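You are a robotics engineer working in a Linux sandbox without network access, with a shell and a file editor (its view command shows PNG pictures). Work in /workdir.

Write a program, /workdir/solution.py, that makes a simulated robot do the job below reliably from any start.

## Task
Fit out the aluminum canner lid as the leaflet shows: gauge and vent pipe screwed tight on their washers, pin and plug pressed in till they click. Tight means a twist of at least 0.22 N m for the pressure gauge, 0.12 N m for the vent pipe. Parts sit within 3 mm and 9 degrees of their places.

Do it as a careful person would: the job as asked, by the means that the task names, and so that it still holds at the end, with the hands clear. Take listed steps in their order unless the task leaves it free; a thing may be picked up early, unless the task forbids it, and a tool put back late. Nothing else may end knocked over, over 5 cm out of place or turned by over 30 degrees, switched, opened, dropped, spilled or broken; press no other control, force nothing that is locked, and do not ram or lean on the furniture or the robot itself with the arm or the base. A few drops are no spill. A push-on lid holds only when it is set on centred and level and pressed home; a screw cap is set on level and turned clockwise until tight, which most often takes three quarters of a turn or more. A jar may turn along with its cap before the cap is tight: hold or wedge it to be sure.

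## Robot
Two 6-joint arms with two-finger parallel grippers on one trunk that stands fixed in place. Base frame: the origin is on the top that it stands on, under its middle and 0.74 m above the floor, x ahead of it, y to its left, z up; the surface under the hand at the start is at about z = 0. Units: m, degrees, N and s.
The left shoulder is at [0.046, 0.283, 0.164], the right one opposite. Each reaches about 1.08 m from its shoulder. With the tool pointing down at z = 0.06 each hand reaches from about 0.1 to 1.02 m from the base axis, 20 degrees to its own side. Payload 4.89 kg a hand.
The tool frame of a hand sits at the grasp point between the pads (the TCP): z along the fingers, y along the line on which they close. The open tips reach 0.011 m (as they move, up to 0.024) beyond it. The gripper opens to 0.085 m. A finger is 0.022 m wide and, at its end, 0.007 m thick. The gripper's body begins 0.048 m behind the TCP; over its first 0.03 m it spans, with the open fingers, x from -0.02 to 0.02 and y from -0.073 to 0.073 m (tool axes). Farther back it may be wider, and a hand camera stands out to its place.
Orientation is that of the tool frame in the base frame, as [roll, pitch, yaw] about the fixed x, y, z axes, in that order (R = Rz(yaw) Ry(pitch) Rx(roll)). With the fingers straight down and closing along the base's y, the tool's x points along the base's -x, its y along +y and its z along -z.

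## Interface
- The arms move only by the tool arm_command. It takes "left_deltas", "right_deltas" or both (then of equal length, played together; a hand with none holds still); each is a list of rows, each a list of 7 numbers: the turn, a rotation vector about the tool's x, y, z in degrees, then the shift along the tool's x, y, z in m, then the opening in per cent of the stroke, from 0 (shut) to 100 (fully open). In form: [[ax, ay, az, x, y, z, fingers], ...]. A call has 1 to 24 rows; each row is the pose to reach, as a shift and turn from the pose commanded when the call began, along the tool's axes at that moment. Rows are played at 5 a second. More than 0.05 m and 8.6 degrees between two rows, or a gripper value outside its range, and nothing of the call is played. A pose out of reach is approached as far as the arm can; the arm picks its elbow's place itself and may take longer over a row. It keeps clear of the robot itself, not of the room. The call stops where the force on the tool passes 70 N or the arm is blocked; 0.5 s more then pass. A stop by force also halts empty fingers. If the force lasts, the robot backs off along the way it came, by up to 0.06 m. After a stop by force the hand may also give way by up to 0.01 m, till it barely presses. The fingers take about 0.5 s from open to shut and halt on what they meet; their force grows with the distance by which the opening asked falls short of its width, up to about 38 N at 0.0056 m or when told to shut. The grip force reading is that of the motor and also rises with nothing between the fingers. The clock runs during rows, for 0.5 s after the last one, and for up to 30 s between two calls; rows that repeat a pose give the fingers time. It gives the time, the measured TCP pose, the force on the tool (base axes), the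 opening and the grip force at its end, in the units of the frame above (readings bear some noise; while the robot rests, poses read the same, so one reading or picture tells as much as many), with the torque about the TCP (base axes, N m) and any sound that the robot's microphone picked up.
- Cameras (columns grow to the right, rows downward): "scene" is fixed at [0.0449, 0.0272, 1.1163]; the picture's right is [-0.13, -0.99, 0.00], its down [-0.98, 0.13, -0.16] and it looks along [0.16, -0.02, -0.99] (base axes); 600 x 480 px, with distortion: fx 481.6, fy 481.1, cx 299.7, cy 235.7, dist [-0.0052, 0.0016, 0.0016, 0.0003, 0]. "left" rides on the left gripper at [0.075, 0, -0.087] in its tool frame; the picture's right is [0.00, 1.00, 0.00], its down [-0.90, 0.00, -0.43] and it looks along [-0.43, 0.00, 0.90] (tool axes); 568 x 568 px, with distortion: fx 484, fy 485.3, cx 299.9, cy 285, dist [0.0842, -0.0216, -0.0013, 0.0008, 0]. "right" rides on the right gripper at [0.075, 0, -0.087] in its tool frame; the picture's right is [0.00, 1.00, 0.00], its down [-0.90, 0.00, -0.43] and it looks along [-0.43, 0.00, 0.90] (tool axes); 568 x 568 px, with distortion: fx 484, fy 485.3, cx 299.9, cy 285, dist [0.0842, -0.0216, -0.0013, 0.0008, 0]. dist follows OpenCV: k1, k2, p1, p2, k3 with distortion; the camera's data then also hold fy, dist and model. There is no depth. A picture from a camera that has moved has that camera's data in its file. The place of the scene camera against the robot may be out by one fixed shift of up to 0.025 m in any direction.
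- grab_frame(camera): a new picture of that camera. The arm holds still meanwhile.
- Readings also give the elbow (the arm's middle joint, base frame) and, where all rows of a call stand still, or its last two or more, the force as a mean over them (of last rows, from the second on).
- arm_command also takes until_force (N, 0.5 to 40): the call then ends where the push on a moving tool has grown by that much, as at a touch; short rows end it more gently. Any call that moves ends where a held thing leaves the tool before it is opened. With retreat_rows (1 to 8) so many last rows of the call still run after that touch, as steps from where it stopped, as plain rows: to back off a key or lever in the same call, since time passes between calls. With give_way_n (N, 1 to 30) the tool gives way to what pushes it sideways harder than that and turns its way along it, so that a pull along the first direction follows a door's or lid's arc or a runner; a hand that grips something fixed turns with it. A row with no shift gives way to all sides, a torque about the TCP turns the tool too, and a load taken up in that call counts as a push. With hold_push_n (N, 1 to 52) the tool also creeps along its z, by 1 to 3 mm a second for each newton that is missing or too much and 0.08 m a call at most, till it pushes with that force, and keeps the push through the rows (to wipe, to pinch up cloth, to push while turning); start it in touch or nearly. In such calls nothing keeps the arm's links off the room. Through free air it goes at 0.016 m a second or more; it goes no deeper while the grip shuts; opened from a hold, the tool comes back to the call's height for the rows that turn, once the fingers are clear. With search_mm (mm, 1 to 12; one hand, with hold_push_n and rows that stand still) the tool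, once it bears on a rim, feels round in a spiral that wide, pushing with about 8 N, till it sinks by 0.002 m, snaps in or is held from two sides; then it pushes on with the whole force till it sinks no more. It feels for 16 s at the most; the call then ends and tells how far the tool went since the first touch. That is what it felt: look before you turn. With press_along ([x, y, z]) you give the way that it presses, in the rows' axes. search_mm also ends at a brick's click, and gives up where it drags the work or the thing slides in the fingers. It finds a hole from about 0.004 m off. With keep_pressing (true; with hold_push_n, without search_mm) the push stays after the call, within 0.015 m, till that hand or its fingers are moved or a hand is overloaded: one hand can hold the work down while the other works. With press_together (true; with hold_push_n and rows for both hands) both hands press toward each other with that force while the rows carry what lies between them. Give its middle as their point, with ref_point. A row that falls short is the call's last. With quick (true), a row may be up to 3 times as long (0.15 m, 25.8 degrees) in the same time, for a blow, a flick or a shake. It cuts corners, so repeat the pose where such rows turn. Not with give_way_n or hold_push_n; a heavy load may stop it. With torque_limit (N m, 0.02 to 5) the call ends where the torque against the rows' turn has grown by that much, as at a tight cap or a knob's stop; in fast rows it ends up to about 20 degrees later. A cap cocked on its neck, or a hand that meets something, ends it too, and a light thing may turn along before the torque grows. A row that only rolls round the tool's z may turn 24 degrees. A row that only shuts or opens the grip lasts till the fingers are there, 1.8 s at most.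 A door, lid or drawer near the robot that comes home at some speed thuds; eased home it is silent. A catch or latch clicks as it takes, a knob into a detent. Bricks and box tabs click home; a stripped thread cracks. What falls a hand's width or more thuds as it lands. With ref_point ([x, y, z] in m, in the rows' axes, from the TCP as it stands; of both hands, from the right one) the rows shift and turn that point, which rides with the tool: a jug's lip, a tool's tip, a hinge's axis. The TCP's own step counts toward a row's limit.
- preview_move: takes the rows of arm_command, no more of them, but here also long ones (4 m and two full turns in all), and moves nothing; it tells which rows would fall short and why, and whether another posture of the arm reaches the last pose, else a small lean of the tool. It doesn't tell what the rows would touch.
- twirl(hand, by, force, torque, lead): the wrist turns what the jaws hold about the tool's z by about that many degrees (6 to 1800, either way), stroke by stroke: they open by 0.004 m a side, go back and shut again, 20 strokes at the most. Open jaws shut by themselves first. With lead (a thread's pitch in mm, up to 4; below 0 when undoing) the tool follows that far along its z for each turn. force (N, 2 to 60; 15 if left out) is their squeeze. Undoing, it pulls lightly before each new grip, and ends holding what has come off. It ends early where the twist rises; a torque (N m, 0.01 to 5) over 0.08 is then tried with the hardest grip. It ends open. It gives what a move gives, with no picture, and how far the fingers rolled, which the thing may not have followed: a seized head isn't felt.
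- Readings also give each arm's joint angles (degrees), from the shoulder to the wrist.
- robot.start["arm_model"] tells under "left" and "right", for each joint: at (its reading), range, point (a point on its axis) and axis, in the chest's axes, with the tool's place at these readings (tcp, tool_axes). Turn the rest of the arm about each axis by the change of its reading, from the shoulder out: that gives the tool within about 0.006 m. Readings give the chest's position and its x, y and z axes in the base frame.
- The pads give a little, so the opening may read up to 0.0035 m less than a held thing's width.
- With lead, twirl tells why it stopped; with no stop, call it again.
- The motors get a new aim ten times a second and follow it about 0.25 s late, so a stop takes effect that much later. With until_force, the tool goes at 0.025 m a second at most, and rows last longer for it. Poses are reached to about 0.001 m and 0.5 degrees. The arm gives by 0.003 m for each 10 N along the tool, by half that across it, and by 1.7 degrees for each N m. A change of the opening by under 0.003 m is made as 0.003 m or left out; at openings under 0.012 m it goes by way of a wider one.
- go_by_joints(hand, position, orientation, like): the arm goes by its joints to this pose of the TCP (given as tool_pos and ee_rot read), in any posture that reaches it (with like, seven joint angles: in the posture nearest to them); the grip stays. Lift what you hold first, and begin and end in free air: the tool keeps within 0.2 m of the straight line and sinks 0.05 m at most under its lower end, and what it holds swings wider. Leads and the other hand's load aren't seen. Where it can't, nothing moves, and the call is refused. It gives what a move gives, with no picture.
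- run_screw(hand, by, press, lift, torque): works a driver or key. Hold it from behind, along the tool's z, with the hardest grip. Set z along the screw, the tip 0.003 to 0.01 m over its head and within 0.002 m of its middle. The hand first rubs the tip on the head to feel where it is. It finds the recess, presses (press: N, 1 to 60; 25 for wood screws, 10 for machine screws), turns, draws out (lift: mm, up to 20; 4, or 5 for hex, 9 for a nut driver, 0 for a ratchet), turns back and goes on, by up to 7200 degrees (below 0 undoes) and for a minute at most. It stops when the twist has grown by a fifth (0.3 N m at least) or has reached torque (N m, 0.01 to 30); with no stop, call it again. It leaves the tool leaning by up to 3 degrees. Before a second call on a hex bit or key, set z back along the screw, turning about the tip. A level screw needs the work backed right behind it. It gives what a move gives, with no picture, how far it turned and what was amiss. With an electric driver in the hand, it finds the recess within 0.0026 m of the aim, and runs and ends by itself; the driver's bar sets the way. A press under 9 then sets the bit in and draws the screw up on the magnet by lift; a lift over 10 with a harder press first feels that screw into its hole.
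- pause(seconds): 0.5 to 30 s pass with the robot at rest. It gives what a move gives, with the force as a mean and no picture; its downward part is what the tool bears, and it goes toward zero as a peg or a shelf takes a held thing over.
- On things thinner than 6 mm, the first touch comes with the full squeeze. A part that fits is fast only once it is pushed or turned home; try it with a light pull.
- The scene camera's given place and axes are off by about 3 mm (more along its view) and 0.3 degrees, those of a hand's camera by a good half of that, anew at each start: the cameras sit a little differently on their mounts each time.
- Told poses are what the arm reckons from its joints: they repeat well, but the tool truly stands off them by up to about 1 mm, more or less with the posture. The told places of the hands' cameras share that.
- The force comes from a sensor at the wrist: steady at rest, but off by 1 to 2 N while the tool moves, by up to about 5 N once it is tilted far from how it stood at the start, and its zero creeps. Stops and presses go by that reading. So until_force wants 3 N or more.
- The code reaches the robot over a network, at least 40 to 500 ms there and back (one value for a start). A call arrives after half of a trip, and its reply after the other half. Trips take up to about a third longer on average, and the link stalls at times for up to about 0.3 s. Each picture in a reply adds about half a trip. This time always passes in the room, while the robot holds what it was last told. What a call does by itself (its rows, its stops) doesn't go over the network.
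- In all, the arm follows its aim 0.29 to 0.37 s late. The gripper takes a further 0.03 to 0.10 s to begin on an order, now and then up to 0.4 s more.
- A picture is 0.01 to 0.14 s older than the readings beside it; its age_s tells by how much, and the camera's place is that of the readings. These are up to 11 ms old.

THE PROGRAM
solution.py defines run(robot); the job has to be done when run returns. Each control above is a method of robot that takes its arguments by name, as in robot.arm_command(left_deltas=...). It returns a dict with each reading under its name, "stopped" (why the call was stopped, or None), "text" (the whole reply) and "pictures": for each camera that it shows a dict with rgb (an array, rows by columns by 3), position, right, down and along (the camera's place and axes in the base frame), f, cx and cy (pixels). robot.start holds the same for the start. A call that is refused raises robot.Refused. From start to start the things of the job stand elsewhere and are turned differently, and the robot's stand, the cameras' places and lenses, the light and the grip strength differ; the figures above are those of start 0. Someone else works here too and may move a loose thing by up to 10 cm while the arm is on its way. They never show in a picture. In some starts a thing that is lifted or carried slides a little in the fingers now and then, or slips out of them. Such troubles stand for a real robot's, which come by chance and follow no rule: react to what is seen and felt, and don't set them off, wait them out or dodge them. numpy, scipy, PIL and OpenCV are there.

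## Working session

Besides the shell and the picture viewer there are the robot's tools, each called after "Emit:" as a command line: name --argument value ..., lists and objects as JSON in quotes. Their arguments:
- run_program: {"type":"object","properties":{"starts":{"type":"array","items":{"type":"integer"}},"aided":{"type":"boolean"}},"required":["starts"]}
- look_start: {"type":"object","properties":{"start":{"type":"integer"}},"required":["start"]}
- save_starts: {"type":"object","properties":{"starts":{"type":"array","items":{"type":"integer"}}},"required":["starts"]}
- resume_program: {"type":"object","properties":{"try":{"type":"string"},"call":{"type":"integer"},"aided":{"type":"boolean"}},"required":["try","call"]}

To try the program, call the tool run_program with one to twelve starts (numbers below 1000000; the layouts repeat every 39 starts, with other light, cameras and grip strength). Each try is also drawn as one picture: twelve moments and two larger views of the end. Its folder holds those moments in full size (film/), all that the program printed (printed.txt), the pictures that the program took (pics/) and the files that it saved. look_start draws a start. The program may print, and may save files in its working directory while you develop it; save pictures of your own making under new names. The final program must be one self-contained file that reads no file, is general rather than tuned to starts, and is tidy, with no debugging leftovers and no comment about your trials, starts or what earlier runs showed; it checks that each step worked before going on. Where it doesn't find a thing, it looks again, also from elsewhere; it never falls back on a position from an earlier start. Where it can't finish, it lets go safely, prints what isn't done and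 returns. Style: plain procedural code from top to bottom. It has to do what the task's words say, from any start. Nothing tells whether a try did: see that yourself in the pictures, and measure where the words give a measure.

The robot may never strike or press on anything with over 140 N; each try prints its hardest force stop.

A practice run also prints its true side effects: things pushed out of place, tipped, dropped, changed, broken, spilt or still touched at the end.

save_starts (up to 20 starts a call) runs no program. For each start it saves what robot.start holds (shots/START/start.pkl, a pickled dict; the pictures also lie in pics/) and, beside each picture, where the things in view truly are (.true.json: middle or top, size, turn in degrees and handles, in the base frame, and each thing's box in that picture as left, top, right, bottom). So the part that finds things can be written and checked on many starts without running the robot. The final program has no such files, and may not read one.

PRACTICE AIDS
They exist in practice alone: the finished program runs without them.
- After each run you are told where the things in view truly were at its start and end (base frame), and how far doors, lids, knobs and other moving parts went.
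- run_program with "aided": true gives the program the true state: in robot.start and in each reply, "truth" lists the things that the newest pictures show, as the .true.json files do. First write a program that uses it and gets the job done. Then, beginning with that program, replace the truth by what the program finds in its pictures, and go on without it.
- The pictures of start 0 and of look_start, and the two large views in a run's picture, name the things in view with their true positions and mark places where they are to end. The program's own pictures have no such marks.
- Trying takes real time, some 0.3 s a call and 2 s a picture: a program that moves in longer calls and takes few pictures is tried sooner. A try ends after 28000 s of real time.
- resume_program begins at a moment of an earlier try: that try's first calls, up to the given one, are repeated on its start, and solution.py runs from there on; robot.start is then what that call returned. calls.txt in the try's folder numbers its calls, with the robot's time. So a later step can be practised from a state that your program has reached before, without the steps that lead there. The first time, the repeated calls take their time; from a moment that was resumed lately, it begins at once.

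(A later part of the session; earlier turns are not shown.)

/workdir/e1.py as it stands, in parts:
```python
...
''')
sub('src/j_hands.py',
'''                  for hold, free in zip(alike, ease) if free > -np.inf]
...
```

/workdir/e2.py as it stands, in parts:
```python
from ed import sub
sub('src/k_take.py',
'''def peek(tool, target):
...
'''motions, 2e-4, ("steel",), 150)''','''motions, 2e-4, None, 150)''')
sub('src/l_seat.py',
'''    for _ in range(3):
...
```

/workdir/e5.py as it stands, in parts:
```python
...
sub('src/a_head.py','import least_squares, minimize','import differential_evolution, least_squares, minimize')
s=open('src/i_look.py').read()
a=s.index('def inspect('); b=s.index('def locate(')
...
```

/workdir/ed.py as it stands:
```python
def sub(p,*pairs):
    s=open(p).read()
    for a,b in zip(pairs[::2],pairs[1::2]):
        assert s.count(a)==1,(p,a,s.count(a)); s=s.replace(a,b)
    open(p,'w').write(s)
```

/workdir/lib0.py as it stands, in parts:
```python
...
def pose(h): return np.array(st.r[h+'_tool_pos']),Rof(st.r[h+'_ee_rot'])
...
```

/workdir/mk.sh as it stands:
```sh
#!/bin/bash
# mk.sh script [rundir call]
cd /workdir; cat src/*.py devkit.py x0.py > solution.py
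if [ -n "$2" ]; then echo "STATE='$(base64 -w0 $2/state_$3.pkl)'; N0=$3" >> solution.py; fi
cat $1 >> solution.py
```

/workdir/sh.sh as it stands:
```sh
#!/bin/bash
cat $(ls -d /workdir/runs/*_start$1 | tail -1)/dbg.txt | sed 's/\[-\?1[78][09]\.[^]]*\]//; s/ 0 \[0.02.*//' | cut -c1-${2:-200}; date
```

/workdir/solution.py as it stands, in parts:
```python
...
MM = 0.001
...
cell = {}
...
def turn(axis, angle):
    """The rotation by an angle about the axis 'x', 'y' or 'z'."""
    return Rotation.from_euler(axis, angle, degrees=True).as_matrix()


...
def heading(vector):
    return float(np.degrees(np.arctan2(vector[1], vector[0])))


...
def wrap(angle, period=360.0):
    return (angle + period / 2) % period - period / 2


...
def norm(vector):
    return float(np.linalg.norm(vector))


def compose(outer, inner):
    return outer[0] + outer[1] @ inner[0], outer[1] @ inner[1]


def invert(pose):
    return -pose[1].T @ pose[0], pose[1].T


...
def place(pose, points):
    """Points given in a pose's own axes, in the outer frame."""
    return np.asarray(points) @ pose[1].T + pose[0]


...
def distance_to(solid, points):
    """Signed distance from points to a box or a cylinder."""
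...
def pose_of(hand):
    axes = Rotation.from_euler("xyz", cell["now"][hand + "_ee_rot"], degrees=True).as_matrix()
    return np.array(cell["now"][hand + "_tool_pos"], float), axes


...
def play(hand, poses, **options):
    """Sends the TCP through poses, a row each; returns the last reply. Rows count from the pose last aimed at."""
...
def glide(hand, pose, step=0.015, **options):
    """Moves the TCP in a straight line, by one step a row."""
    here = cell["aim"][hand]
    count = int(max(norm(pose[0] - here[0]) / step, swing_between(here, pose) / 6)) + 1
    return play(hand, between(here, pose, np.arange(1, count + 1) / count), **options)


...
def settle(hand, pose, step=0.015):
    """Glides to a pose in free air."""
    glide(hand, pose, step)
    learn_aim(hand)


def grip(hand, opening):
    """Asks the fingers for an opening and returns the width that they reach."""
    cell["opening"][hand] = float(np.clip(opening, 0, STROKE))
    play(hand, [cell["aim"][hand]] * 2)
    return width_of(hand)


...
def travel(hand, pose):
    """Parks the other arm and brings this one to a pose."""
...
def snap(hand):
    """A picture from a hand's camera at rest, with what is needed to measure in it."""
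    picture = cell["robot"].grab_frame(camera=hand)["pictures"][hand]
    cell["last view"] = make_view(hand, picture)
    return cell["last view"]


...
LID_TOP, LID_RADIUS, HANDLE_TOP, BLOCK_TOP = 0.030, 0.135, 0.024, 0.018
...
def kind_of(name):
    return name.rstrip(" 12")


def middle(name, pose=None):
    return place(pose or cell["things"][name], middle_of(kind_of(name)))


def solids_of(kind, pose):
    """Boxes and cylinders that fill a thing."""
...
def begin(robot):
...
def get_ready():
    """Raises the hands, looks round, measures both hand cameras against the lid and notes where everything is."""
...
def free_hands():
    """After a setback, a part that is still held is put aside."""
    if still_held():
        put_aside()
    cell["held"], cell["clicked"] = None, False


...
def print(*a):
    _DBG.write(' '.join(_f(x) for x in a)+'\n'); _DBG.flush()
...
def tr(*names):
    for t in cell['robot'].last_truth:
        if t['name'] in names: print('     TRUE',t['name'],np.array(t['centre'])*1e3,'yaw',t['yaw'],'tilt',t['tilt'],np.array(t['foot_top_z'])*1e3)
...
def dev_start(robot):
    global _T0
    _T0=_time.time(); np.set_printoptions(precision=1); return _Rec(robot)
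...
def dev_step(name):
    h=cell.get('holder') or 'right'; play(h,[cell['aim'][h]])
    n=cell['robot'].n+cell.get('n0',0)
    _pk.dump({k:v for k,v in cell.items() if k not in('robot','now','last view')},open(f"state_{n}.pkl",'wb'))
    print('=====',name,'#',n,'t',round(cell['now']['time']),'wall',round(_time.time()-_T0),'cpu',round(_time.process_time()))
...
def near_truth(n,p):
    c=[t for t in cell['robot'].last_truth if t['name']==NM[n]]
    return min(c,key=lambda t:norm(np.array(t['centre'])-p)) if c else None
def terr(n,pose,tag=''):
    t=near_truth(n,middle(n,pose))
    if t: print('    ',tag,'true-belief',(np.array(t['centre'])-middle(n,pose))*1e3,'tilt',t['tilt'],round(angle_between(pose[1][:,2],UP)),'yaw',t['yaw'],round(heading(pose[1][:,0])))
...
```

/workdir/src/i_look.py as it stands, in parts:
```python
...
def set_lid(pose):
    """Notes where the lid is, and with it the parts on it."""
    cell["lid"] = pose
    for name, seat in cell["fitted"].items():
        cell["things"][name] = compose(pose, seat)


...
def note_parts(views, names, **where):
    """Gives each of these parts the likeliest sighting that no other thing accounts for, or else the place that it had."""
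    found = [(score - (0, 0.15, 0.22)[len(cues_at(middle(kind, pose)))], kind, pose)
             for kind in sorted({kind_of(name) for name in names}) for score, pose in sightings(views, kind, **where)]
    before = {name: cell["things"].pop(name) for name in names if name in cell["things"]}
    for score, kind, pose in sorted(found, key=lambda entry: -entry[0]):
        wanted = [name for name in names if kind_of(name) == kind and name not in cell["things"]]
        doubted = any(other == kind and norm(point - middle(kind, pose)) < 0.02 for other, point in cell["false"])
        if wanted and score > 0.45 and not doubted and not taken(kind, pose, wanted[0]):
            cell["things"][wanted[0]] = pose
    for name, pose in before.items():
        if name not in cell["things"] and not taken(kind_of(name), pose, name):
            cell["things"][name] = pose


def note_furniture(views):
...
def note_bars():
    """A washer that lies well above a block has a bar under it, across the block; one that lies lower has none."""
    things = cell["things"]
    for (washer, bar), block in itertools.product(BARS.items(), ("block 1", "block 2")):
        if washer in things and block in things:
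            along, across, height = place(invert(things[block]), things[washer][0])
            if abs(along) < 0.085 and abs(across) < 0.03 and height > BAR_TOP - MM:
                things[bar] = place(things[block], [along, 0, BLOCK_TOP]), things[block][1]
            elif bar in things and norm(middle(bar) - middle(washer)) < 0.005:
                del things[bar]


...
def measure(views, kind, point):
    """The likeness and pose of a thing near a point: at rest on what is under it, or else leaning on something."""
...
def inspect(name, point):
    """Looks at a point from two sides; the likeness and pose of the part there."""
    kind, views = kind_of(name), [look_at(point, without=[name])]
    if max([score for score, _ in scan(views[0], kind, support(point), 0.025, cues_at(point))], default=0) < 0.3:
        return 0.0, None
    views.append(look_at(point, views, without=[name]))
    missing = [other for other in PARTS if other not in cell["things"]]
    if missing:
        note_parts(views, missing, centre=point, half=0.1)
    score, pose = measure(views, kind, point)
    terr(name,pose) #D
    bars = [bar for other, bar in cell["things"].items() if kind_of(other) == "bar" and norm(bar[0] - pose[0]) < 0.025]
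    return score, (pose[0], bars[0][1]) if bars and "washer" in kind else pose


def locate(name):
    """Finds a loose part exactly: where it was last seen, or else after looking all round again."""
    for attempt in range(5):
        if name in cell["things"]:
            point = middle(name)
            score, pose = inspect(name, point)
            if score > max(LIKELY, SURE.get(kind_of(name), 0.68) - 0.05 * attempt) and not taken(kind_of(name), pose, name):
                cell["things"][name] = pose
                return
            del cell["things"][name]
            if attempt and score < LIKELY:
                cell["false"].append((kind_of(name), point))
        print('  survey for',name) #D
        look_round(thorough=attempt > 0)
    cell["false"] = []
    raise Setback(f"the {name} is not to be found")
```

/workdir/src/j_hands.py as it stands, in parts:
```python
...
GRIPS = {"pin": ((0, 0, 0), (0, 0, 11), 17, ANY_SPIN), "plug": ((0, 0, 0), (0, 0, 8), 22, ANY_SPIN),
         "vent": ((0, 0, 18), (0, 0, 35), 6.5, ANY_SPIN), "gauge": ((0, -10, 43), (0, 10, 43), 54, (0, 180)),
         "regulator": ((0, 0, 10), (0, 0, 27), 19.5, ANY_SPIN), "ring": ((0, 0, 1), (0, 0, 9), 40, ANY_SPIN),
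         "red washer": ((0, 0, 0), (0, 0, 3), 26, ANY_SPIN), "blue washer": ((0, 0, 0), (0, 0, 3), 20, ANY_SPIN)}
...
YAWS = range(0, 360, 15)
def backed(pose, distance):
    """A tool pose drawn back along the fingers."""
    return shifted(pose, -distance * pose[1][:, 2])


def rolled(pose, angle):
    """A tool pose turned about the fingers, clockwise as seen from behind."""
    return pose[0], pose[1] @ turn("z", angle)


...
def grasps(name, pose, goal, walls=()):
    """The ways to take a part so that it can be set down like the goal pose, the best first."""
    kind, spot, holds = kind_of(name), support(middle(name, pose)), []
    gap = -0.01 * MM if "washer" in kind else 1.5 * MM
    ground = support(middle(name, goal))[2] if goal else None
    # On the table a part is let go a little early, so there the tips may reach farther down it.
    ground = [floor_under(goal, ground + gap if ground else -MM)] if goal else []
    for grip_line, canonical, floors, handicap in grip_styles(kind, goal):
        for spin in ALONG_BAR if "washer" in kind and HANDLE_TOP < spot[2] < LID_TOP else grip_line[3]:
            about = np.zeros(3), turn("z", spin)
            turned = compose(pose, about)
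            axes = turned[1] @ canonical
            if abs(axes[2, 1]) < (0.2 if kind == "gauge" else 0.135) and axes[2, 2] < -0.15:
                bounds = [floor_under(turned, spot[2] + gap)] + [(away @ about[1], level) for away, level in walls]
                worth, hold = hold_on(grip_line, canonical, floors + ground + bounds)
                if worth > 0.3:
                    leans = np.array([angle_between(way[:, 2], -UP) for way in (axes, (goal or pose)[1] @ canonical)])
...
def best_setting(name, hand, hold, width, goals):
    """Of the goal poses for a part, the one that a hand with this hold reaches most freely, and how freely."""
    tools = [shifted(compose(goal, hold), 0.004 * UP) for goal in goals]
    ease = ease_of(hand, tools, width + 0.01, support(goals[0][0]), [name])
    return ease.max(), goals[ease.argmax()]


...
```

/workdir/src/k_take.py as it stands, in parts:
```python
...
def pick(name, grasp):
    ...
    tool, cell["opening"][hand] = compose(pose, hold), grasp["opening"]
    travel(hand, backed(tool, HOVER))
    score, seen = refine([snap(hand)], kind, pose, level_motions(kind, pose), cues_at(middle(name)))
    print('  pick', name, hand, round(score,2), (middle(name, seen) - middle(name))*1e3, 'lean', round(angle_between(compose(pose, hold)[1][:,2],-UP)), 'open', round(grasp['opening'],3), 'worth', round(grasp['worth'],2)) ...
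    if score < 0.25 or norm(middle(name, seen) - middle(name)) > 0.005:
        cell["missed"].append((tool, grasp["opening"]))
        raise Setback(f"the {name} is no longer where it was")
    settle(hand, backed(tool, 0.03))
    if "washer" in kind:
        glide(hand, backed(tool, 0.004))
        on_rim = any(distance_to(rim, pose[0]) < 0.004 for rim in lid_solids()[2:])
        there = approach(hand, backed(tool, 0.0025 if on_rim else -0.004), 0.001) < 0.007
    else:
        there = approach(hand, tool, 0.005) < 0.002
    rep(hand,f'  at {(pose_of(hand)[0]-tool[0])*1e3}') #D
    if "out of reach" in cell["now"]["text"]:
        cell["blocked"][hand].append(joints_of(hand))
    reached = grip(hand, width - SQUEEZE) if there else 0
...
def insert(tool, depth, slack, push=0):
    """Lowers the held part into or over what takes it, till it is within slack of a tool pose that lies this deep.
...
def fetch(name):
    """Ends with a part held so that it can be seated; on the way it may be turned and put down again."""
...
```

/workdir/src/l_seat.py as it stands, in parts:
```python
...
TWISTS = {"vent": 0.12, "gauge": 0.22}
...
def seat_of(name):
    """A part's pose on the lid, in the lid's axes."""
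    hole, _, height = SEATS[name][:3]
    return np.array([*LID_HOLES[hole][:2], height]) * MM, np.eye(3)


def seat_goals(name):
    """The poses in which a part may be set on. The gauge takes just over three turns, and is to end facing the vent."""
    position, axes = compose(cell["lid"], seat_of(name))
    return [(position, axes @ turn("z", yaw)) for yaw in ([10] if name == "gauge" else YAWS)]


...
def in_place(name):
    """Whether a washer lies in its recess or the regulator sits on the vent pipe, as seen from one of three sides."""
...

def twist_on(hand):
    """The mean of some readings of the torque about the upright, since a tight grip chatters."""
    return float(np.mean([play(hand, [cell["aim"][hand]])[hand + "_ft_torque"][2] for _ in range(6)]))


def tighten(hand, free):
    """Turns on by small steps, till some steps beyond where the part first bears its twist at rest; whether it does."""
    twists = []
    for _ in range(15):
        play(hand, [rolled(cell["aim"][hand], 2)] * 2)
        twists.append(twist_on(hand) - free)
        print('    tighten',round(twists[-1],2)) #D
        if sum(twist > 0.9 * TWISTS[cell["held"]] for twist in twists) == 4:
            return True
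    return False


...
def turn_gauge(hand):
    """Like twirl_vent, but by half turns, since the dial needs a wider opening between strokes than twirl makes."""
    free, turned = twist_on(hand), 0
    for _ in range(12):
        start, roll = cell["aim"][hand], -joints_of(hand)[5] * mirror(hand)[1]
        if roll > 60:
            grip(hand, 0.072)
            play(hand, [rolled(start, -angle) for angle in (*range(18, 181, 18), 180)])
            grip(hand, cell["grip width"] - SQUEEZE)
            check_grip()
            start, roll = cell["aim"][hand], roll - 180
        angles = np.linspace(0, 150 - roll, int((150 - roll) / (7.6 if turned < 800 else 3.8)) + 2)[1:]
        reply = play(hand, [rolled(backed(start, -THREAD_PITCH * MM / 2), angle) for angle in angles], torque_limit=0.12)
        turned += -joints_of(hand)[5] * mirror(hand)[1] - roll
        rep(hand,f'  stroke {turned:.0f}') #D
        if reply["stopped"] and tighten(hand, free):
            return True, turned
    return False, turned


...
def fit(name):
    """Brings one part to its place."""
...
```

```bash
cd /workdir; cat > /tmp/e.py <<'E'
import sys; sys.path.insert(0,'/workdir')
from ed import sub
sub('src/i_look.py',
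'''                things[bar] = place(things[block], [along, 0, BLOCK_TOP]), things[block][1]
            elif bar in things and norm(middle(bar) - middle(washer)) < 0.005:
''','''                things[bar] = place(things[block], [along, 0, BLOCK_TOP]), things[block][1]
                things[washer] = things[washer][0], things[block][1]
            elif bar in things and distance_to(solids_of("bar", things[bar])[0], middle(washer)) < 0:
''',
'''    score, pose = measure(views, kind, point)
    terr(name,pose) #D
    bars = [bar for other, bar in cell["things"].items() if kind_of(other) == "bar" and norm(bar[0] - pose[0]) < 0.025]
    return score, (pose[0], bars[0][1]) if bars and "washer" in kind else pose
''','''    return measure(views, kind, point)
''',
'''            score, pose = inspect(name, point)
''','''            score, pose = inspect(name, point)
            pose and terr(name,pose) #D
''',
'''                cell["things"][name] = pose
                return
            del''','''                cell["things"][name] = pose
                return note_bars()
            del''')
sub('src/j_hands.py','ALONG_BAR if "washer" in kind and HANDLE_TOP < spot[2] < LID_TOP else','ALONG_BAR if kind in BARS and spot[2] == BAR_TOP else')
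sub('src/k_take.py','''    if "washer" in kind:
        glide(hand, backed(tool, 0.004))''','''    if "washer" in kind and pose[1][2, 2] > 0.99:
        glide(hand, backed(tool, 0.004))''')
sub('src/l_seat.py',
'([10] if name == "gauge"','([18] if name == "gauge"',
'''def twist_on(hand):
    """The mean of some readings of the torque about the upright, since a tight grip chatters."""
    return float(np.mean([play(hand, [cell["aim"][hand]])[hand + "_ft_torque"][2] for _ in range(6)]))


def tighten(hand, free):
    """Turns on by small steps, till some steps beyond where the part first bears its twist at rest; whether it does."""
    twists = []
    for _ in range(15):
        play(hand, [rolled(cell["aim"][hand], 2)] * 2)
        twists.append(twist_on(hand) - free)
        print('    tighten',round(twists[-1],2)) #D
        if sum(twist > 0.9 * TWISTS[cell["held"]] for twist in twists) == 4:
            return True
    return False
''','''def twist_on(hand, angle=0):
    """The torque about the upright after a turn by an angle, as the mean of some readings, since a tight grip chatters."""
    tool = rolled(cell["aim"][hand], angle)
    return float(np.mean([play(hand, [tool] * rows)[hand + "_ft_torque"][2] for rows in (2, 1, 1, 1, 1, 1, 1)]))


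def tighten(hand, free):
    """Turns on by small steps, till the part has borne its twist at rest after three of them; whether it has."""
    twists = []
    for _ in range(15):
        twists.append(twist_on(hand, 2) - free)
        print('    tighten',round(twists[-1],2)) #D
        if sum(twist > TWISTS[cell["held"]] for twist in twists) == 3:
            return True
    return False


def square_dial(hand):
    """Tightens the gauge a little further while its dial is still short of facing the vent pipe."""
    for _ in range(5):
        _, axes = compose(invert(cell["lid"]), compose(pose_of(hand), cell["in hand"]))
        print('    dial',round(wrap(heading(axes[:, 0]), 180),1)); tr('pressure gauge','aluminum lid') #D
        if wrap(heading(axes[:, 0]), 180) > 4:
            play(hand, [rolled(cell["aim"][hand], 2)] * 2)
''',
'''        if reply["stopped"] and tighten(hand, free):
            return True, turned
''','''        if reply["stopped"] and tighten(hand, free):
            square_dial(hand)
            return True, turned
''')
E
python3 /tmp/e.py
cat > x7.py <<'E'
def run(robot):
    robot=dev_start(robot); begin(robot); get_ready(); dev_step('ready')
    rng=np.random.default_rng(int(abs(cell['lid'][0][0])*1e6))
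    home={n:cell['things'][n] for n in BARS}
    for name in ('blue washer','red washer'):
        drops=0; fails=0
        while fails<6:
            try:
                free_hands()
                if drops==4:
                    if not (fails and in_place(name)): fit(name)
                    cell["fitted"][name] = seat_of(name); set_lid(cell["lid"]); snap(cell['holder']); terr(name,cell['things'][name],'SEATED '+name)
                    break
                fetch(name); hand=cell['holder']
                r=GRIPS[name][2]/2
                off=np.array([rng.choice([-1,1])*rng.uniform(5,r+7),rng.uniform(-10,10),rng.uniform(12,25)])*MM
                spot=place(home[name],off)
                ease,goal=best_setting(name,hand,invert(cell['in hand']),0.04,[(spot,turn('z',y)) for y in YAWS])
                travel(hand,compose(goal,invert(cell['in hand']))); grip(hand,0.04); cell['held']=None; drops+=1
                settle(hand,backed(cell['aim'][hand],0.05)); snap(hand)
                t=near_truth(name,goal[0]); print('DROP',name,off*1e3,'->',t and (place(invert(home[name]),t['centre'])*1e3),t and t['tilt'])
                cell['things'][name]=home[name]
            except Setback as e: print('Setback',name,e); fails+=1
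    dev_step('end')
E
./mk.sh x7.py; python3 -c "import ast;ast.parse(open('solution.py').read())"
```

```text
(no output)
```

Emit:
run_program --starts '[0,2,5,9,13,428]' --aided true

```text
start 0: the program ran to its end; ended at 580 s after 265 calls; force stops 0; side effects: none; picture: runs/056_start0/film.png
truly, at the start (base frame, m): aluminum lid middle [0.312, -0.088, 0.016], turned -80.0 degrees; red washer middle [0.33, -0.343, 0.028], turned -99.0 degrees; blue washer middle [0.278, -0.335, 0.028], turned -99.0 degrees; weight regulator middle [0.25, -0.435, 0.024], turned -168.0 degrees; weight ring middle [0.117, 0.142, 0.005], turned -11.0 degrees; weight ring middle [0.369, 0.325, 0.005], turned -53.0 degrees; pressure gauge middle [0.212, 0.384, 0.012], turned -151.0 degrees; vent pipe middle [0.033, 0.17, 0.009], turned -10.0 degrees; lock pin middle [0.433, 0.206, 0.009], turned 133.0 degrees; safety plug middle [0.246, -0.526, 0.01], turned 140.0 degrees; leaflet middle [0.598, -0.065, 0.133], turned -91.0 degrees; fitting block middle [0.29, 0.15, 0.009], turned -90.0 degrees; washer block middle [0.278, -0.335, 0.013], turned -99.0 degrees
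truly, at the end (base frame, m):

start 2: the program ran to its end; ended at 782 s after 326 calls; force stops 0; side effects: none; picture: runs/056_start2/film.png
truly, at the start (base frame, m): aluminum lid middle [0.284, 0.02, 0.016], turned -91.0 degrees; red washer middle [0.364, -0.291, 0.028], turned -86.0 degrees; blue washer middle [0.312, -0.294, 0.028], turned -86.0 degrees; weight regulator middle [0.427, -0.19, 0.024], turned 97.0 degrees; weight ring middle [0.235, 0.339, 0.005], turned 26.0 degrees; weight ring middle [0.308, 0.333, 0.005], turned 167.0 degrees; lock pin middle [0.174, 0.394, 0.009], turned -103.0 degrees; safety plug middle [0.174, -0.185, 0.01], turned 45.0 degrees; leaflet middle [0.583, -0.021, 0.133], turned -93.0 degrees; washer block middle [0.312, -0.294, 0.013], turned -86.0 degrees
truly, at the end (base frame, m): aluminum lid middle [0.284, 0.02, 0.016], turned -91.0 degrees; red washer middle [0.325, 0.02, 0.032], turned 156.0 degrees; blue washer middle [0.235, 0.021, 0.032], turned -152.0 degrees; weight regulator middle [0.427, -0.19, 0.024], turned 97.0 degrees; weight ring middle [0.235, 0.339, 0.005], turned 26.0 degrees; weight ring middle [0.308, 0.333, 0.005], turned 167.0 degrees; pressure gauge middle [0.099, 0.275, 0.012], turned -1.0 degrees; vent pipe middle [0.434, 0.246, 0.009], turned -80.0 degrees; lock pin middle [0.174, 0.394, 0.009], turned -103.0 degrees; leaflet middle [0.583, -0.021, 0.133], turned -93.0 degrees; fitting block middle [0.29, 0.25, 0.009], turned -90.0 degrees; washer block middle [0.312, -0.294, 0.013], turned -86.0 degrees

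start 5: the program ran to its end; ended at 640 s after 275 calls; force stops 0; side effects: none; picture: runs/056_start5/film.png
truly, at the start (base frame, m): aluminum lid middle [0.257, -0.032, 0.016], turned 180.0 degrees; red washer middle [0.526, -0.243, 0.028], turned -64.0 degrees; blue washer middle [0.479, -0.265, 0.028], turned -64.0 degrees; weight regulator middle [0.163, -0.383, 0.024], turned 15.0 degrees; weight ring middle [0.372, 0.376, 0.005], turned 42.0 degrees; weight ring middle [0.266, 0.385, 0.005], turned -125.0 degrees; pressure gauge middle [0.312, 0.164, 0.012], turned -120.0 degrees; vent pipe middle [0.484, 0.321, 0.009], turned 64.0 degrees; lock pin middle [0.154, 0.161, 0.009], turned 169.0 degrees; safety plug middle [0.445, -0.207, 0.01], turned 105.0 degrees; leaflet middle [0.678, 0.079, 0.133], turned -81.0 degrees; washer block middle [0.479, -0.265, 0.013], turned -64.0 degrees; fitting block middle [0.34, 0.25, 0.009], turned -90.0 degrees
truly, at the end (base frame, m): aluminum lid middle [0.257, -0.032, 0.016], turned 180.0 degrees; red washer middle [0.257, -0.074, 0.032], turned 83.0 degrees; blue washer middle [0.258, 0.016, 0.032], turned -23.0 degrees; weight regulator middle [0.163, -0.383, 0.024], turned 15.0 degrees; weight ring middle [0.372, 0.376, 0.005], turned 42.0 degrees; weight ring middle [0.266, 0.385, 0.005], turned -125.0 degrees; pressure gauge middle [0.312, 0.164, 0.012], turned -120.0 degrees; vent pipe middle [0.484, 0.321, 0.009], turned 64.0 degrees; lock pin middle [0.154, 0.161, 0.009], turned 169.0 degrees; safety plug middle [0.445, -0.207, 0.01], turned 105.0 degrees; washer block middle [0.479, -0.265, 0.013], turned -64.0 degrees; fitting block middle [0.34, 0.25, 0.009], turned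 -90.0 degrees; leaflet middle [0.678, 0.079, 0.133], turned -81.0 degrees

start 9: the program ran to its end; ended at 3717 s after 1291 calls; force stops 0; side effects: none; picture: runs/056_start9/film.png
truly, at the start (base frame, m): aluminum lid middle [0.233, -0.094, 0.016], turned 0.0 degrees; red washer middle [0.336, -0.351, 0.028], turned -96.0 degrees; blue washer middle [0.284, -0.345, 0.028], turned -96.0 degrees; weight regulator middle [0.292, -0.464, 0.024], turned -85.0 degrees; weight ring middle [0.166, 0.315, 0.005], turned 0.0 degrees; weight ring middle [0.224, 0.24, 0.005], turned 150.0 degrees; pressure gauge middle [0.311, 0.087, 0.012], turned 105.0 degrees; lock pin middle [0.314, 0.345, 0.009], turned -29.0 degrees; safety plug middle [0.258, -0.264, 0.01], turned -123.0 degrees; leaflet middle [0.593, 0.039, 0.133], turned -108.0 degrees; washer block middle [0.284, -0.345, 0.013], turned -96.0 degrees
truly, at the end (base frame, m): aluminum lid middle [0.233, -0.094, 0.016], turned 0.0 degrees; red washer middle [0.334, -0.36, 0.028], turned -95.0 degrees; blue washer middle [0.336, -0.36, 0.031], turned 164.0 degrees; weight regulator middle [0.292, -0.464, 0.024], turned -85.0 degrees; weight ring middle [0.166, 0.315, 0.005], turned 0.0 degrees; weight ring middle [0.224, 0.24, 0.005], turned 150.0 degrees; pressure gauge middle [0.311, 0.087, 0.012], turned 105.0 degrees; vent pipe middle [0.081, 0.106, 0.009], turned -93.0 degrees; lock pin middle [0.314, 0.345, 0.009], turned -29.0 degrees; safety plug middle [0.258, -0.264, 0.01], turned -123.0 degrees; washer block middle [0.284, -0.345, 0.013], turned -96.0 degrees

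start 13: the program ran to its end; ended at 738 s after 293 calls; force stops 0; side effects: none; picture: runs/056_start13/film.png
truly, at the start (base frame, m): aluminum lid middle [0.324, -0.086, 0.016], turned -84.0 degrees; red washer middle [0.371, -0.312, 0.028], turned -90.0 degrees; blue washer middle [0.319, -0.313, 0.028], turned -90.0 degrees; weight regulator middle [0.281, -0.461, 0.024], turned -33.0 degrees; weight ring middle [0.357, 0.34, 0.005], turned 89.0 degrees; pressure gauge middle [0.118, 0.259, 0.012], turned -27.0 degrees; vent pipe middle [0.105, 0.011, 0.009], turned -4.0 degrees; lock pin middle [0.193, 0.261, 0.009], turned -22.0 degrees; leaflet middle [0.627, -0.002, 0.133], turned -90.0 degrees; fitting block middle [0.29, 0.15, 0.009], turned -90.0 degrees; washer block middle [0.319, -0.313, 0.013], turned -90.0 degrees
truly, at the end (base frame, m): aluminum lid middle [0.324, -0.086, 0.016], turned -84.0 degrees; red washer middle [0.367, -0.081, 0.032], turned 55.0 degrees; blue washer middle [0.276, -0.09, 0.032], turned -92.0 degrees; weight ring middle [0.357, 0.34, 0.005], turned 89.0 degrees; weight ring middle [0.329, 0.278, 0.005], turned 116.0 degrees; pressure gauge middle [0.118, 0.259, 0.012], turned -27.0 degrees; lock pin middle [0.193, 0.261, 0.009], turned -22.0 degrees; safety plug middle [0.133, -0.177, 0.01], turned -170.0 degrees; washer block middle [0.318, -0.313, 0.013], turned -90.0 degrees; leaflet middle [0.627, -0.002, 0.133], turned -90.0 degrees; fitting block middle [0.29, 0.15, 0.009], turned -90.0 degrees

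start 428: the program ran to its end; ended at 717 s after 300 calls; force stops 0; side effects: none; picture: runs/056_start428/film.png
truly, at the start (base frame, m): aluminum lid middle [0.315, 0.023, 0.016], turned 17.0 degrees; red washer middle [0.47, -0.212, 0.028], turned -86.0 degrees; blue washer middle [0.418, -0.216, 0.028], turned -86.0 degrees; weight regulator middle [0.319, -0.308, 0.024], turned -20.0 degrees; weight ring middle [0.415, 0.363, 0.005], turned 70.0 degrees; weight ring middle [0.342, 0.359, 0.005], turned -54.0 degrees; lock pin middle [0.339, 0.424, 0.009], turned -146.0 degrees; safety plug middle [0.336, -0.375, 0.01], turned 175.0 degrees; leaflet middle [0.692, 0.008, 0.133], turned -84.0 degrees; washer block middle [0.418, -0.216, 0.013], turned -86.0 degrees; fitting block middle [0.34, 0.25, 0.009], turned -90.0 degrees
truly, at the end (base frame, m): aluminum lid middle [0.315, 0.023, 0.016], turned 17.0 degrees; red washer middle [0.302, 0.063, 0.032], turned -51.0 degrees; blue washer middle [0.329, -0.022, 0.032], turned -41.0 degrees; weight regulator middle [0.319, -0.308, 0.024], turned -20.0 degrees; weight ring middle [0.415, 0.363, 0.005], turned 70.0 degrees; weight ring middle [0.342, 0.359, 0.005], turned -54.0 degrees; lock pin middle [0.339, 0.424, 0.009], turned -146.0 degrees; safety plug middle [0.336, -0.375, 0.01], turned 175.0 degrees; fitting block middle [0.34, 0.25, 0.009], turned -90.0 degrees; washer block middle [0.418, -0.215, 0.013], turned -86.0 degrees; leaflet middle [0.692, 0.008, 0.133], turned -84.0 degrees
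```

```bash
cd /workdir; for s in 0 2 5 9 13 428; do echo "== $s"; grep -E 'DROP|Setback|SEATED|survey|drag|true-belief' runs/056_start$s/dbg.txt | sed 's/ yaw.*//; s/  */ /g' | cut -c1-120 | head -32; done
```

```text
== 0
 true-belief [0.6 -0.1 0.5] tilt 0 0
 true-belief [0.6 -0.5 0.5] tilt 0 0
DROP blue washer [14.6 -7.3 20.7] -> [25.1 -8.8 -6.0] 0
 true-belief [0.8 -0.3 0.5] tilt 0 0
 true-belief [1.0 -0.2 0.5] tilt 0 0
DROP blue washer [-9.3 2.4 18.6] -> [-36.3 16.3 -6.0] 180
 survey for blue washer
 true-belief [0.3 -0.3 0.5] tilt 180 0
 true-belief [1.2 0.2 0.5] tilt 180 0
DROP blue washer [-12.0 1.8 16.8] -> [-17.0 2.0 -6.0] 180
 true-belief [1.1 -0.2 0.5] tilt 180 0
 true-belief [1.3 -0.5 0.5] tilt 180 0
DROP blue washer [13.6 -6.2 14.6] -> [26.7 0.5 -6.0] 180
 true-belief [0.3 -0.3 0.5] tilt 180 0
 true-belief [0.7 -0.2 0.5] tilt 180 0
DROP red washer [19.6 -5.0 16.3] -> None None
DROP red washer [12.1 -6.0 18.1] -> None None
DROP red washer [5.8 -9.4 13.5] -> None None
DROP red washer [12.0 8.2 14.5] -> None None
== 2
 true-belief [0.1 -0.1 0.5] tilt 0 0
 true-belief [0.7 -0.1 0.5] tilt 0 0
DROP blue washer [7.1 7.0 13.9] -> [29.6 7.0 -6.0] 180
 true-belief [0.3 0.3 0.5] tilt 180 0
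 true-belief [0.8 0.3 0.5] tilt 180 0
DROP blue washer [5.1 -4.5 23.5] -> [24.9 -4.8 -6.0] 0
 true-belief [0.4 -0.8 0.5] tilt 0 0
 true-belief [0.3 -0.5 0.5] tilt 0 0
DROP blue washer [6.2 -4.7 22.3] -> [31.9 -4.2 -6.0] 180
 survey for blue washer
 true-belief [-0.1 0.5 0.5] tilt 180 0
 true-belief [0.1 0.3 0.5] tilt 180 0
DROP blue washer [-8.9 -9.7 23.1] -> [-37.6 -9.9 -6.0] 0
 survey for blue washer
 true-belief [0.4 -0.3 0.5] tilt 0 0
 true-belief [0.5 -1.0 0.5] tilt 0 0
Setback blue washer the blue washer has dropped
 true-belief [0.1 0.3 0.5] tilt 0 0
 true-belief [0.2 -0.4 0.5] tilt 0 0
 SEATED blue washer true-belief [-0.4 -0.0 0.5] tilt 0 0
 true-belief [0.4 -0.4 0.5] tilt 0 0
 true-belief [0.6 -0.5 0.5] tilt 0 0
DROP red washer [-15.0 1.5 21.2] -> [-21.4 -7.1 -6.0] 0
 true-belief [-0.2 -0.6 0.5] tilt 0 0
 true-belief [0.2 -0.8 0.5] tilt 0 0
DROP red washer [-13.6 -2.8 19.2] -> [-14.0 -1.5 -2.0] 21
 true-belief [0.1 0.4 0.6] tilt 21 24
 true-belief [0.2 0.0 0.6] tilt 21 24
DROP red washer [6.6 4.5 15.7] -> [27.7 -8.1 -6.0] 180
 true-belief [0.2 -0.7 0.5] tilt 180 0
 true-belief [0.2 -0.7 0.5] tilt 180 0
DROP red washer [-17.3 -6.8 20.3] -> [-23.6 -9.9 -6.0] 180
== 5
 true-belief [-0.2 0.1 0.5] tilt 0 0
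 true-belief [0.8 0.5 0.5] tilt 0 0
DROP blue washer [9.7 6.7 16.6] -> [34.2 5.6 -6.0] 180
 true-belief [0.3 0.5 0.5] tilt 180 0
 true-belief [0.6 0.7 0.5] tilt 180 0
DROP blue washer [10.1 -8.0 17.1] -> [35.1 -3.8 -6.0] 0
 true-belief [5.5 1.2 -8.3] tilt 0 74
 survey for blue washer
 true-belief [-0.3 -0.1 0.5] tilt 0 0
 true-belief [0.0 0.6 0.5] tilt 0 0
DROP blue washer [-9.0 -7.3 23.0] -> [-27.1 -3.2 -6.0] 180
 true-belief [0.3 -0.1 0.5] tilt 180 0
 true-belief [0.6 0.1 0.5] tilt 180 0
DROP blue washer [6.8 7.4 20.4] -> [21.6 11.8 -6.0] 180
 true-belief [0.1 0.5 0.5] tilt 180 0
 true-belief [0.1 0.8 0.5] tilt 180 0
 SEATED blue washer true-belief [0.4 0.2 0.5] tilt 180 0
 true-belief [0.1 0.0 0.8] tilt 21 22
 true-belief [0.2 0.2 0.8] tilt 21 22
DROP red washer [15.8 -2.3 18.9] -> [20.6 -6.3 -6.0] 0
 true-belief [0.3 -0.2 0.5] tilt 0 0
 true-belief [0.4 0.0 0.5] tilt 0 0
DROP red washer [5.1 6.5 15.5] -> [13.3 6.2 -2.0] 23
 true-belief [0.3 0.4 0.1] tilt 23 24
 true-belief [0.6 0.4 0.1] tilt 23 24
DROP red washer [-14.9 -3.4 22.8] -> [-17.0 -1.1 -6.0] 0
 true-belief [0.5 0.5 0.5] tilt 0 0
 true-belief [0.8 0.8 0.5] tilt 0 0
DROP red washer [-13.5 -4.6 21.7] -> [-17.9 1.6 -6.0] 0
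 true-belief [-0.6 -0.2 0.5] tilt 0 0
 true-belief [-0.2 0.0 0.5] tilt 0 0
 SEATED red washer true-belief [0.2 0.6 0.5] tilt 0 0
== 9
 true-belief [0.2 0.6 0.5] tilt 0 0
 true-belief [0.5 0.5 0.5] tilt 0 0
Setback blue washer the blue washer has dropped
 survey for blue washer
 true-belief [-0.5 0.6 0.9] tilt 0 4
 true-belief [-0.3 0.6 0.9] tilt 0 0
Setback blue washer the fingers missed the blue washer
 true-belief [-0.2 0.6 1.1] tilt 0 3
 true-belief [-0.2 0.7 1.1] tilt 0 0
Setback blue washer the fingers missed the blue washer
 true-belief [0.1 0.2 1.3] tilt 0 3
 true-belief [-0.1 0.3 1.3] tilt 0 0
Setback blue washer the fingers missed the blue washer
 true-belief [0.3 0.6 1.3] tilt 0 4
 true-belief [0.0 0.2 1.3] tilt 0 0
Setback blue washer the fingers missed the blue washer
 true-belief [-0.5 -0.0 1.1] tilt 0 3
 true-belief [-0.6 0.2 1.1] tilt 0 0
Setback blue washer the fingers missed the blue washer
 survey for red washer
 survey for red washer
 survey for red washer
 survey for red washer
 survey for red washer
Setback red washer the red washer is not to be found
 survey for red washer
 survey for red washer
 survey for red washer
 survey for red washer
 survey for red washer
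Setback red washer the red washer is not to be found
 survey for red washer
== 13
 true-belief [0.6 -0.1 0.5] tilt 0 0
 true-belief [0.5 -0.2 0.5] tilt 0 0
DROP blue washer [-5.7 3.3 18.0] -> [-12.9 3.3 -2.0] 27
 true-belief [-0.3 0.2 0.4] tilt 27 31
 true-belief [0.0 0.1 0.4] tilt 27 31
DROP blue washer [12.2 4.6 22.3] -> [16.1 7.1 -6.0] 0
 true-belief [-0.0 -0.1 0.5] tilt 0 0
 true-belief [0.2 -0.1 0.5] tilt 0 0
DROP blue washer [-12.7 -1.3 22.1] -> [-18.0 0.3 -6.0] 0
 true-belief [-0.0 0.0 0.5] tilt 0 0
 true-belief [0.8 0.2 0.5] tilt 0 0
DROP blue washer [11.0 -4.0 19.8] -> [12.0 -4.9 -2.0] 28
 survey for blue washer
 true-belief [0.1 -0.7 0.8] tilt 28 31
 true-belief [0.5 -0.4 0.8] tilt 28 31
 SEATED blue washer true-belief [-0.0 -0.3 0.5] tilt 0 0
 true-belief [0.6 -0.5 0.5] tilt 0 0
 true-belief [0.6 -0.4 0.5] tilt 0 0
DROP red washer [-8.9 -3.7 23.6] -> [-33.8 7.1 -6.0] 180
 survey for red washer
 true-belief [-0.1 -0.1 0.5] tilt 180 0
 true-belief [0.3 0.1 0.5] tilt 180 0
DROP red washer [-17.0 -2.9 18.4] -> [-19.8 -0.0 -6.0] 180
 true-belief [-0.3 -0.6 0.5] tilt 180 0
 true-belief [-0.2 -0.4 0.5] tilt 180 0
DROP red washer [12.0 -6.1 18.9] -> [13.1 -6.2 -2.0] 157
 true-belief [0.4 0.3 0.0] tilt 157 23
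 true-belief [0.5 0.2 0.0] tilt 157 23
DROP red washer [15.1 6.6 14.2] -> None None
 SEATED red washer true-belief [0.9 0.3 0.5] tilt 180 0
== 428
 true-belief [0.1 -0.2 0.5] tilt 0 0
 true-belief [-0.1 -0.3 0.5] tilt 0 0
DROP blue washer [15.0 -1.3 20.6] -> [17.3 0.1 -6.0] 0
 true-belief [-0.4 0.0 0.5] tilt 0 0
 true-belief [-0.2 -0.0 0.5] tilt 0 0
DROP blue washer [-13.0 -1.5 14.2] -> [-22.0 -1.7 -6.0] 0
 true-belief [0.1 -0.5 0.5] tilt 0 0
 true-belief [0.2 0.1 0.5] tilt 0 0
DROP blue washer [-13.1 -9.4 18.1] -> [-21.5 -7.8 -6.0] 0
 true-belief [0.2 0.4 0.5] tilt 0 0
 true-belief [0.5 0.5 0.5] tilt 0 0
DROP blue washer [-13.8 -5.5 21.5] -> [-28.5 -7.2 -6.0] 0
 survey for blue washer
 true-belief [-0.5 -0.7 0.5] tilt 0 0
 true-belief [-0.1 -0.2 0.5] tilt 0 0
 SEATED blue washer true-belief [-0.7 0.7 0.5] tilt 0 0
 true-belief [-0.0 0.2 0.5] tilt 0 0
 true-belief [0.4 -0.3 0.5] tilt 0 0
DROP red washer [-6.5 4.8 13.8] -> [-28.3 5.7 -6.0] 180
 survey for red washer
 true-belief [-0.7 0.0 0.5] tilt 180 0
 true-belief [0.0 -0.4 0.5] tilt 180 0
DROP red washer [19.2 5.7 24.7] -> [18.8 4.9 -6.0] 180
 true-belief [0.2 -0.1 0.5] tilt 180 0
 true-belief [0.3 -0.5 0.5] tilt 180 0
DROP red washer [8.6 7.8 24.3] -> [12.9 7.4 -2.0] 158
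 true-belief [-0.7 -0.6 0.3] tilt 158 23
 true-belief [-0.3 -0.9 0.3] tilt 158 23
DROP red washer [12.0 4.0 22.7] -> [12.9 6.4 -2.0] 156
 true-belief [-0.0 0.0 0.4] tilt 156 24
 true-belief [0.1 0.1 0.4] tilt 156 24
 SEATED red washer true-belief [-0.1 -0.6 0.5] tilt 180 0
```

```bash
cd /workdir; tail -42 runs/056_start0/dbg.txt | sed 's/  */ /g' | cut -c1-170; echo; grep -n -m1 -B14 -A26 'has dropped' runs/056_start9/dbg.txt | sed 's/  */ /g' | cut -c1-190
```

```text
 touch 3.0 push [0.4 -0.2 2.6] moved 0.0
 at [ 0.1 -0.5 -1. ] |#170 p [251.8 -331.2 41.2] F [-0.6 0.1 1.6] Tz 0.01 w 31.7 
 gripped |#171 p [251.8 -330.6 42.2] F [-1.1 1.0 3.2] Tz 0.01 w 19.2 
 inhand gripped (tool) [-0.3 -0.3 -0.5] tilt 180 0 z [18.0 21.0]
 inhand lifted (tool) [-0.2 0.4 -0.3] tilt 180 0 z [78.0 81.0]
 peek [13.0 -15.2 30.0] 0 steep 21
 inhand peek (tool) [-0.6 0.5 -0.1] tilt 180 0 z [60.0 63.0]
 offset [-0.6 0.2 0.0]
 over |#177 p [264.4 -96.3 58.0] F [-0.7 0.1 1.0] Tz 0.01 w 19.2 
 inhand (tool) [-0.2 0.6 0.3] tilt 180 0 z [34.0 37.0]
 seen blue washer 0.6 [0.7 0.2 0.0]
 inspect red washer 0.84 0.85 [330.0 -343.0 27.5] [-0.1 -0.1 -0.6] 0 1.0
 pick red washer left 0.86 [-0.0 0.1 0.0] lean 0 open 0.038 worth 3.03
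 touch 2.7 push [-1.0 0.1 2.9] moved 0.0
 at [-0.1 -0.3 -1.3] |#193 p [329.9 -343.3 48.5] F [-1.0 0.3 1.3] Tz 0.01 w 38.4 
 gripped |#194 p [330.2 -343.4 50.0] F [-0.9 0.4 3.2] Tz 0.0 w 25.2 
DROP red washer [19.6 -5.0 16.3] -> None None
 inspect red washer 0.86 0.86 [309.7 -335.2 19.5] [0.0 0.1 -0.3] 0 1.5
 pick red washer left 0.86 [-0.3 -0.0 0.0] lean 0 open 0.038 worth 2.55
 touch 2.9 push [-0.1 0.8 2.9] moved 0.1
 at [-0.1 -0.2 -1.1] |#210 p [309.6 -335.4 40.7] F [-0.8 0.3 1.0] Tz 0.0 w 37.9 
 gripped |#211 p [309.9 -335.9 41.7] F [-1.5 0.7 2.8] Tz 0.0 w 25.9 
DROP red washer [12.1 -6.0 18.1] -> None None
 inspect red washer 0.57 0.81 [318.0 -335.9 19.5] [-0.5 0.8 4.2] 0 24.4
 pick red washer left 0.86 [0.0 0.3 0.0] lean 5 open 0.038 worth 2.23
 at [0.3 0.4 0.1] |#225 p [306.7 -332.7 45.8] F [-0.8 0.1 1.0] Tz 0.0 w 38.4 
 gripped |#226 p [306.9 -332.7 45.7] F [-1.2 -0.2 1.3] Tz 0.01 w 25.7 
DROP red washer [5.8 -9.4 13.5] -> None None
 inspect red washer 0.62 0.83 [318.6 -328.6 19.5] [-0.5 0.1 4.1] 0 23.9
 pick red washer left 0.86 [0.1 0.2 0.0] lean 5 open 0.038 worth 2.37
 at [-0.2 -0.1 0.6] |#239 p [307.0 -327.2 46.3] F [-1.2 -0.2 0.7] Tz 0.0 w 38.4 
 gripped |#240 p [306.9 -327.2 46.3] F [-1.2 0.1 0.9] Tz -0.01 w 25.7 
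DROP red washer [12.0 8.2 14.5] -> None None
 inspect red washer 0.62 0.84 [315.9 -348.4 19.5] [-0.7 -0.3 4.1] 0 24.2
 pick red washer left 0.85 [0.1 -0.2 0.0] lean 6 open 0.038 worth 2.36
 at [-0. 0. -0.2] |#253 p [304.1 -347.0 45.5] F [-1.1 -0.2 0.9] Tz 0.01 w 38.4 
 gripped |#254 p [303.7 -346.9 45.5] F [-1.3 -0.2 0.6] Tz 0.01 w 25.2 
 peek [32.9 -22.7 30.0] 0 steep 1
 offset [0.1 -0.4 0.0]
 over |#260 p [351.4 -79.7 59.6] F [-1.0 1.1 0.6] Tz 0.0 w 25.2 
 seen red washer 0.81 [0.5 -0.6 0.0]
===== end # 265 t 580 wall 1099 cpu 47

1-mount right 32 [0.1 0.1 1.1 0.1 -0.0 0.0 233.0 -94.1 0.2] 0.31
2-mount left 32 [-1.7 -0.8 5.2 0.2 -0.1 0.1 232.8 -94.6 0.4] 0.25
3-{'leaflet': [541, 54, 50], 'block 1': [291, 150, 9], 'block 2': [284, -346, 9], 'ring 1': [166, 314, 5], 'ring 2': [223, 239, 5], 'gauge': [312, 86, 12], 'plug': [258, -261, 10], 'red wash
4-===== ready # 62 t 162 wall 241 cpu 15
5- inspect blue washer 0.79 0.83 [283.8 -345.6 27.5] [0.2 -0.1 -0.9] 0 2.1
6- true-belief [0.2 0.6 0.5] tilt 0 0 yaw -96.0 0
7- pick blue washer left 0.84 [-0.2 0.1 0.0] lean 0 open 0.032 worth 3.12
8- true-belief [0.5 0.5 0.5] tilt 0 0 yaw -96.0 -6
9- touch 3.8 push [0.1 0.2 2.9] moved 0.0
10- at [ 0. 0.1 -0.2] |#73 p [283.8 -345.5 50.0] F [0.0 0.5 0.7] Tz 0.0 w 32.0 
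11- gripped |#74 p [283.8 -345.6 51.1] F [-0.2 0.7 2.7] Tz 0.0 w 19.2 
12- inhand gripped (tool) [0.0 0.5 0.4] tilt 1 0 z [26.0 29.0]
13- inhand lifted (tool) [-50.4 15.4 56.8] tilt 0 0 z [29.0 32.0]
14:Setback blue washer the blue washer has dropped
15- survey for blue washer
16- inspect blue washer 0.63 0.81 [336.8 -355.0 27.5] [-0.3 0.4 2.6] 0 3.7
17- true-belief [-0.5 0.6 0.9] tilt 0 4 yaw 165.0 0
18- pick blue washer left 0.83 [-0.1 0.0 0.0] lean 0 open 0.032 worth 3.07
19- true-belief [-0.3 0.6 0.9] tilt 0 0 yaw 165.0 -6
20- touch 1.2 push [-0.5 0.5 3.1] moved 0.0
21- at [ 0.5 -0.2 -2.8] |#115 p [336.9 -354.8 49.9] F [0.0 0.7 0.4] Tz -0.01 w 32.4 
22- gripped |#116 p [336.7 -355.0 50.9] F [0.1 0.7 2.8] Tz 0.0 w 24.8 
23-Setback blue washer the fingers missed the blue washer
24- inspect blue washer 0.66 0.83 [335.3 -356.4 27.5] [-0.2 -0.2 2.4] 0 3.4
25- true-belief [-0.2 0.6 1.1] tilt 0 3 yaw 163.0 0
26- pick blue washer left 0.84 [0.1 -0.1 0.0] lean 0 open 0.032 worth 3.04
27- true-belief [-0.2 0.7 1.1] tilt 0 0 yaw 163.0 -6
28- at [ 0.1 0. -2.4] |#127 p [335.2 -356.6 50.2] F [0.1 0.2 2.0] Tz -0.02 w 31.6 
29- gripped |#128 p [335.2 -356.6 50.7] F [-0.1 0.7 3.6] Tz 0.02 w 25.2 
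30-Setback blue washer the fingers missed the blue washer
31- inspect blue washer 0.66 0.82 [335.1 -359.5 27.5] [-0.1 0.3 2.2] 0 3.1
32- true-belief [0.1 0.2 1.3] tilt 0 3 yaw 162.0 0
33- pick blue washer left 0.84 [0.2 -0.2 0.0] lean 0 open 0.026 worth 2.55
34- true-belief [-0.1 0.3 1.3] tilt 0 0 yaw 162.0 -6
35- touch 4.7 push [0.1 -0.1 0.2] moved 0.7
36- touch 2.1 push [0.1 0.3 2.7] moved 0.0
37- at [ 0. 0. -1.9] |#143 p [334.9 -359.1 50.5] F [0.3 0.5 0.6] Tz -0.02 w 26.4 
38- gripped |#144 p [334.9 -359.1 50.7] F [0.4 0.4 0.3] Tz -0.01 w 24.8 
39-Setback blue washer the fingers missed the blue washer
40- inspect blue washer 0.69 0.83 [334.9 -359.4 27.5] [-0.2 -0.2 2.2] 0 3.6
```

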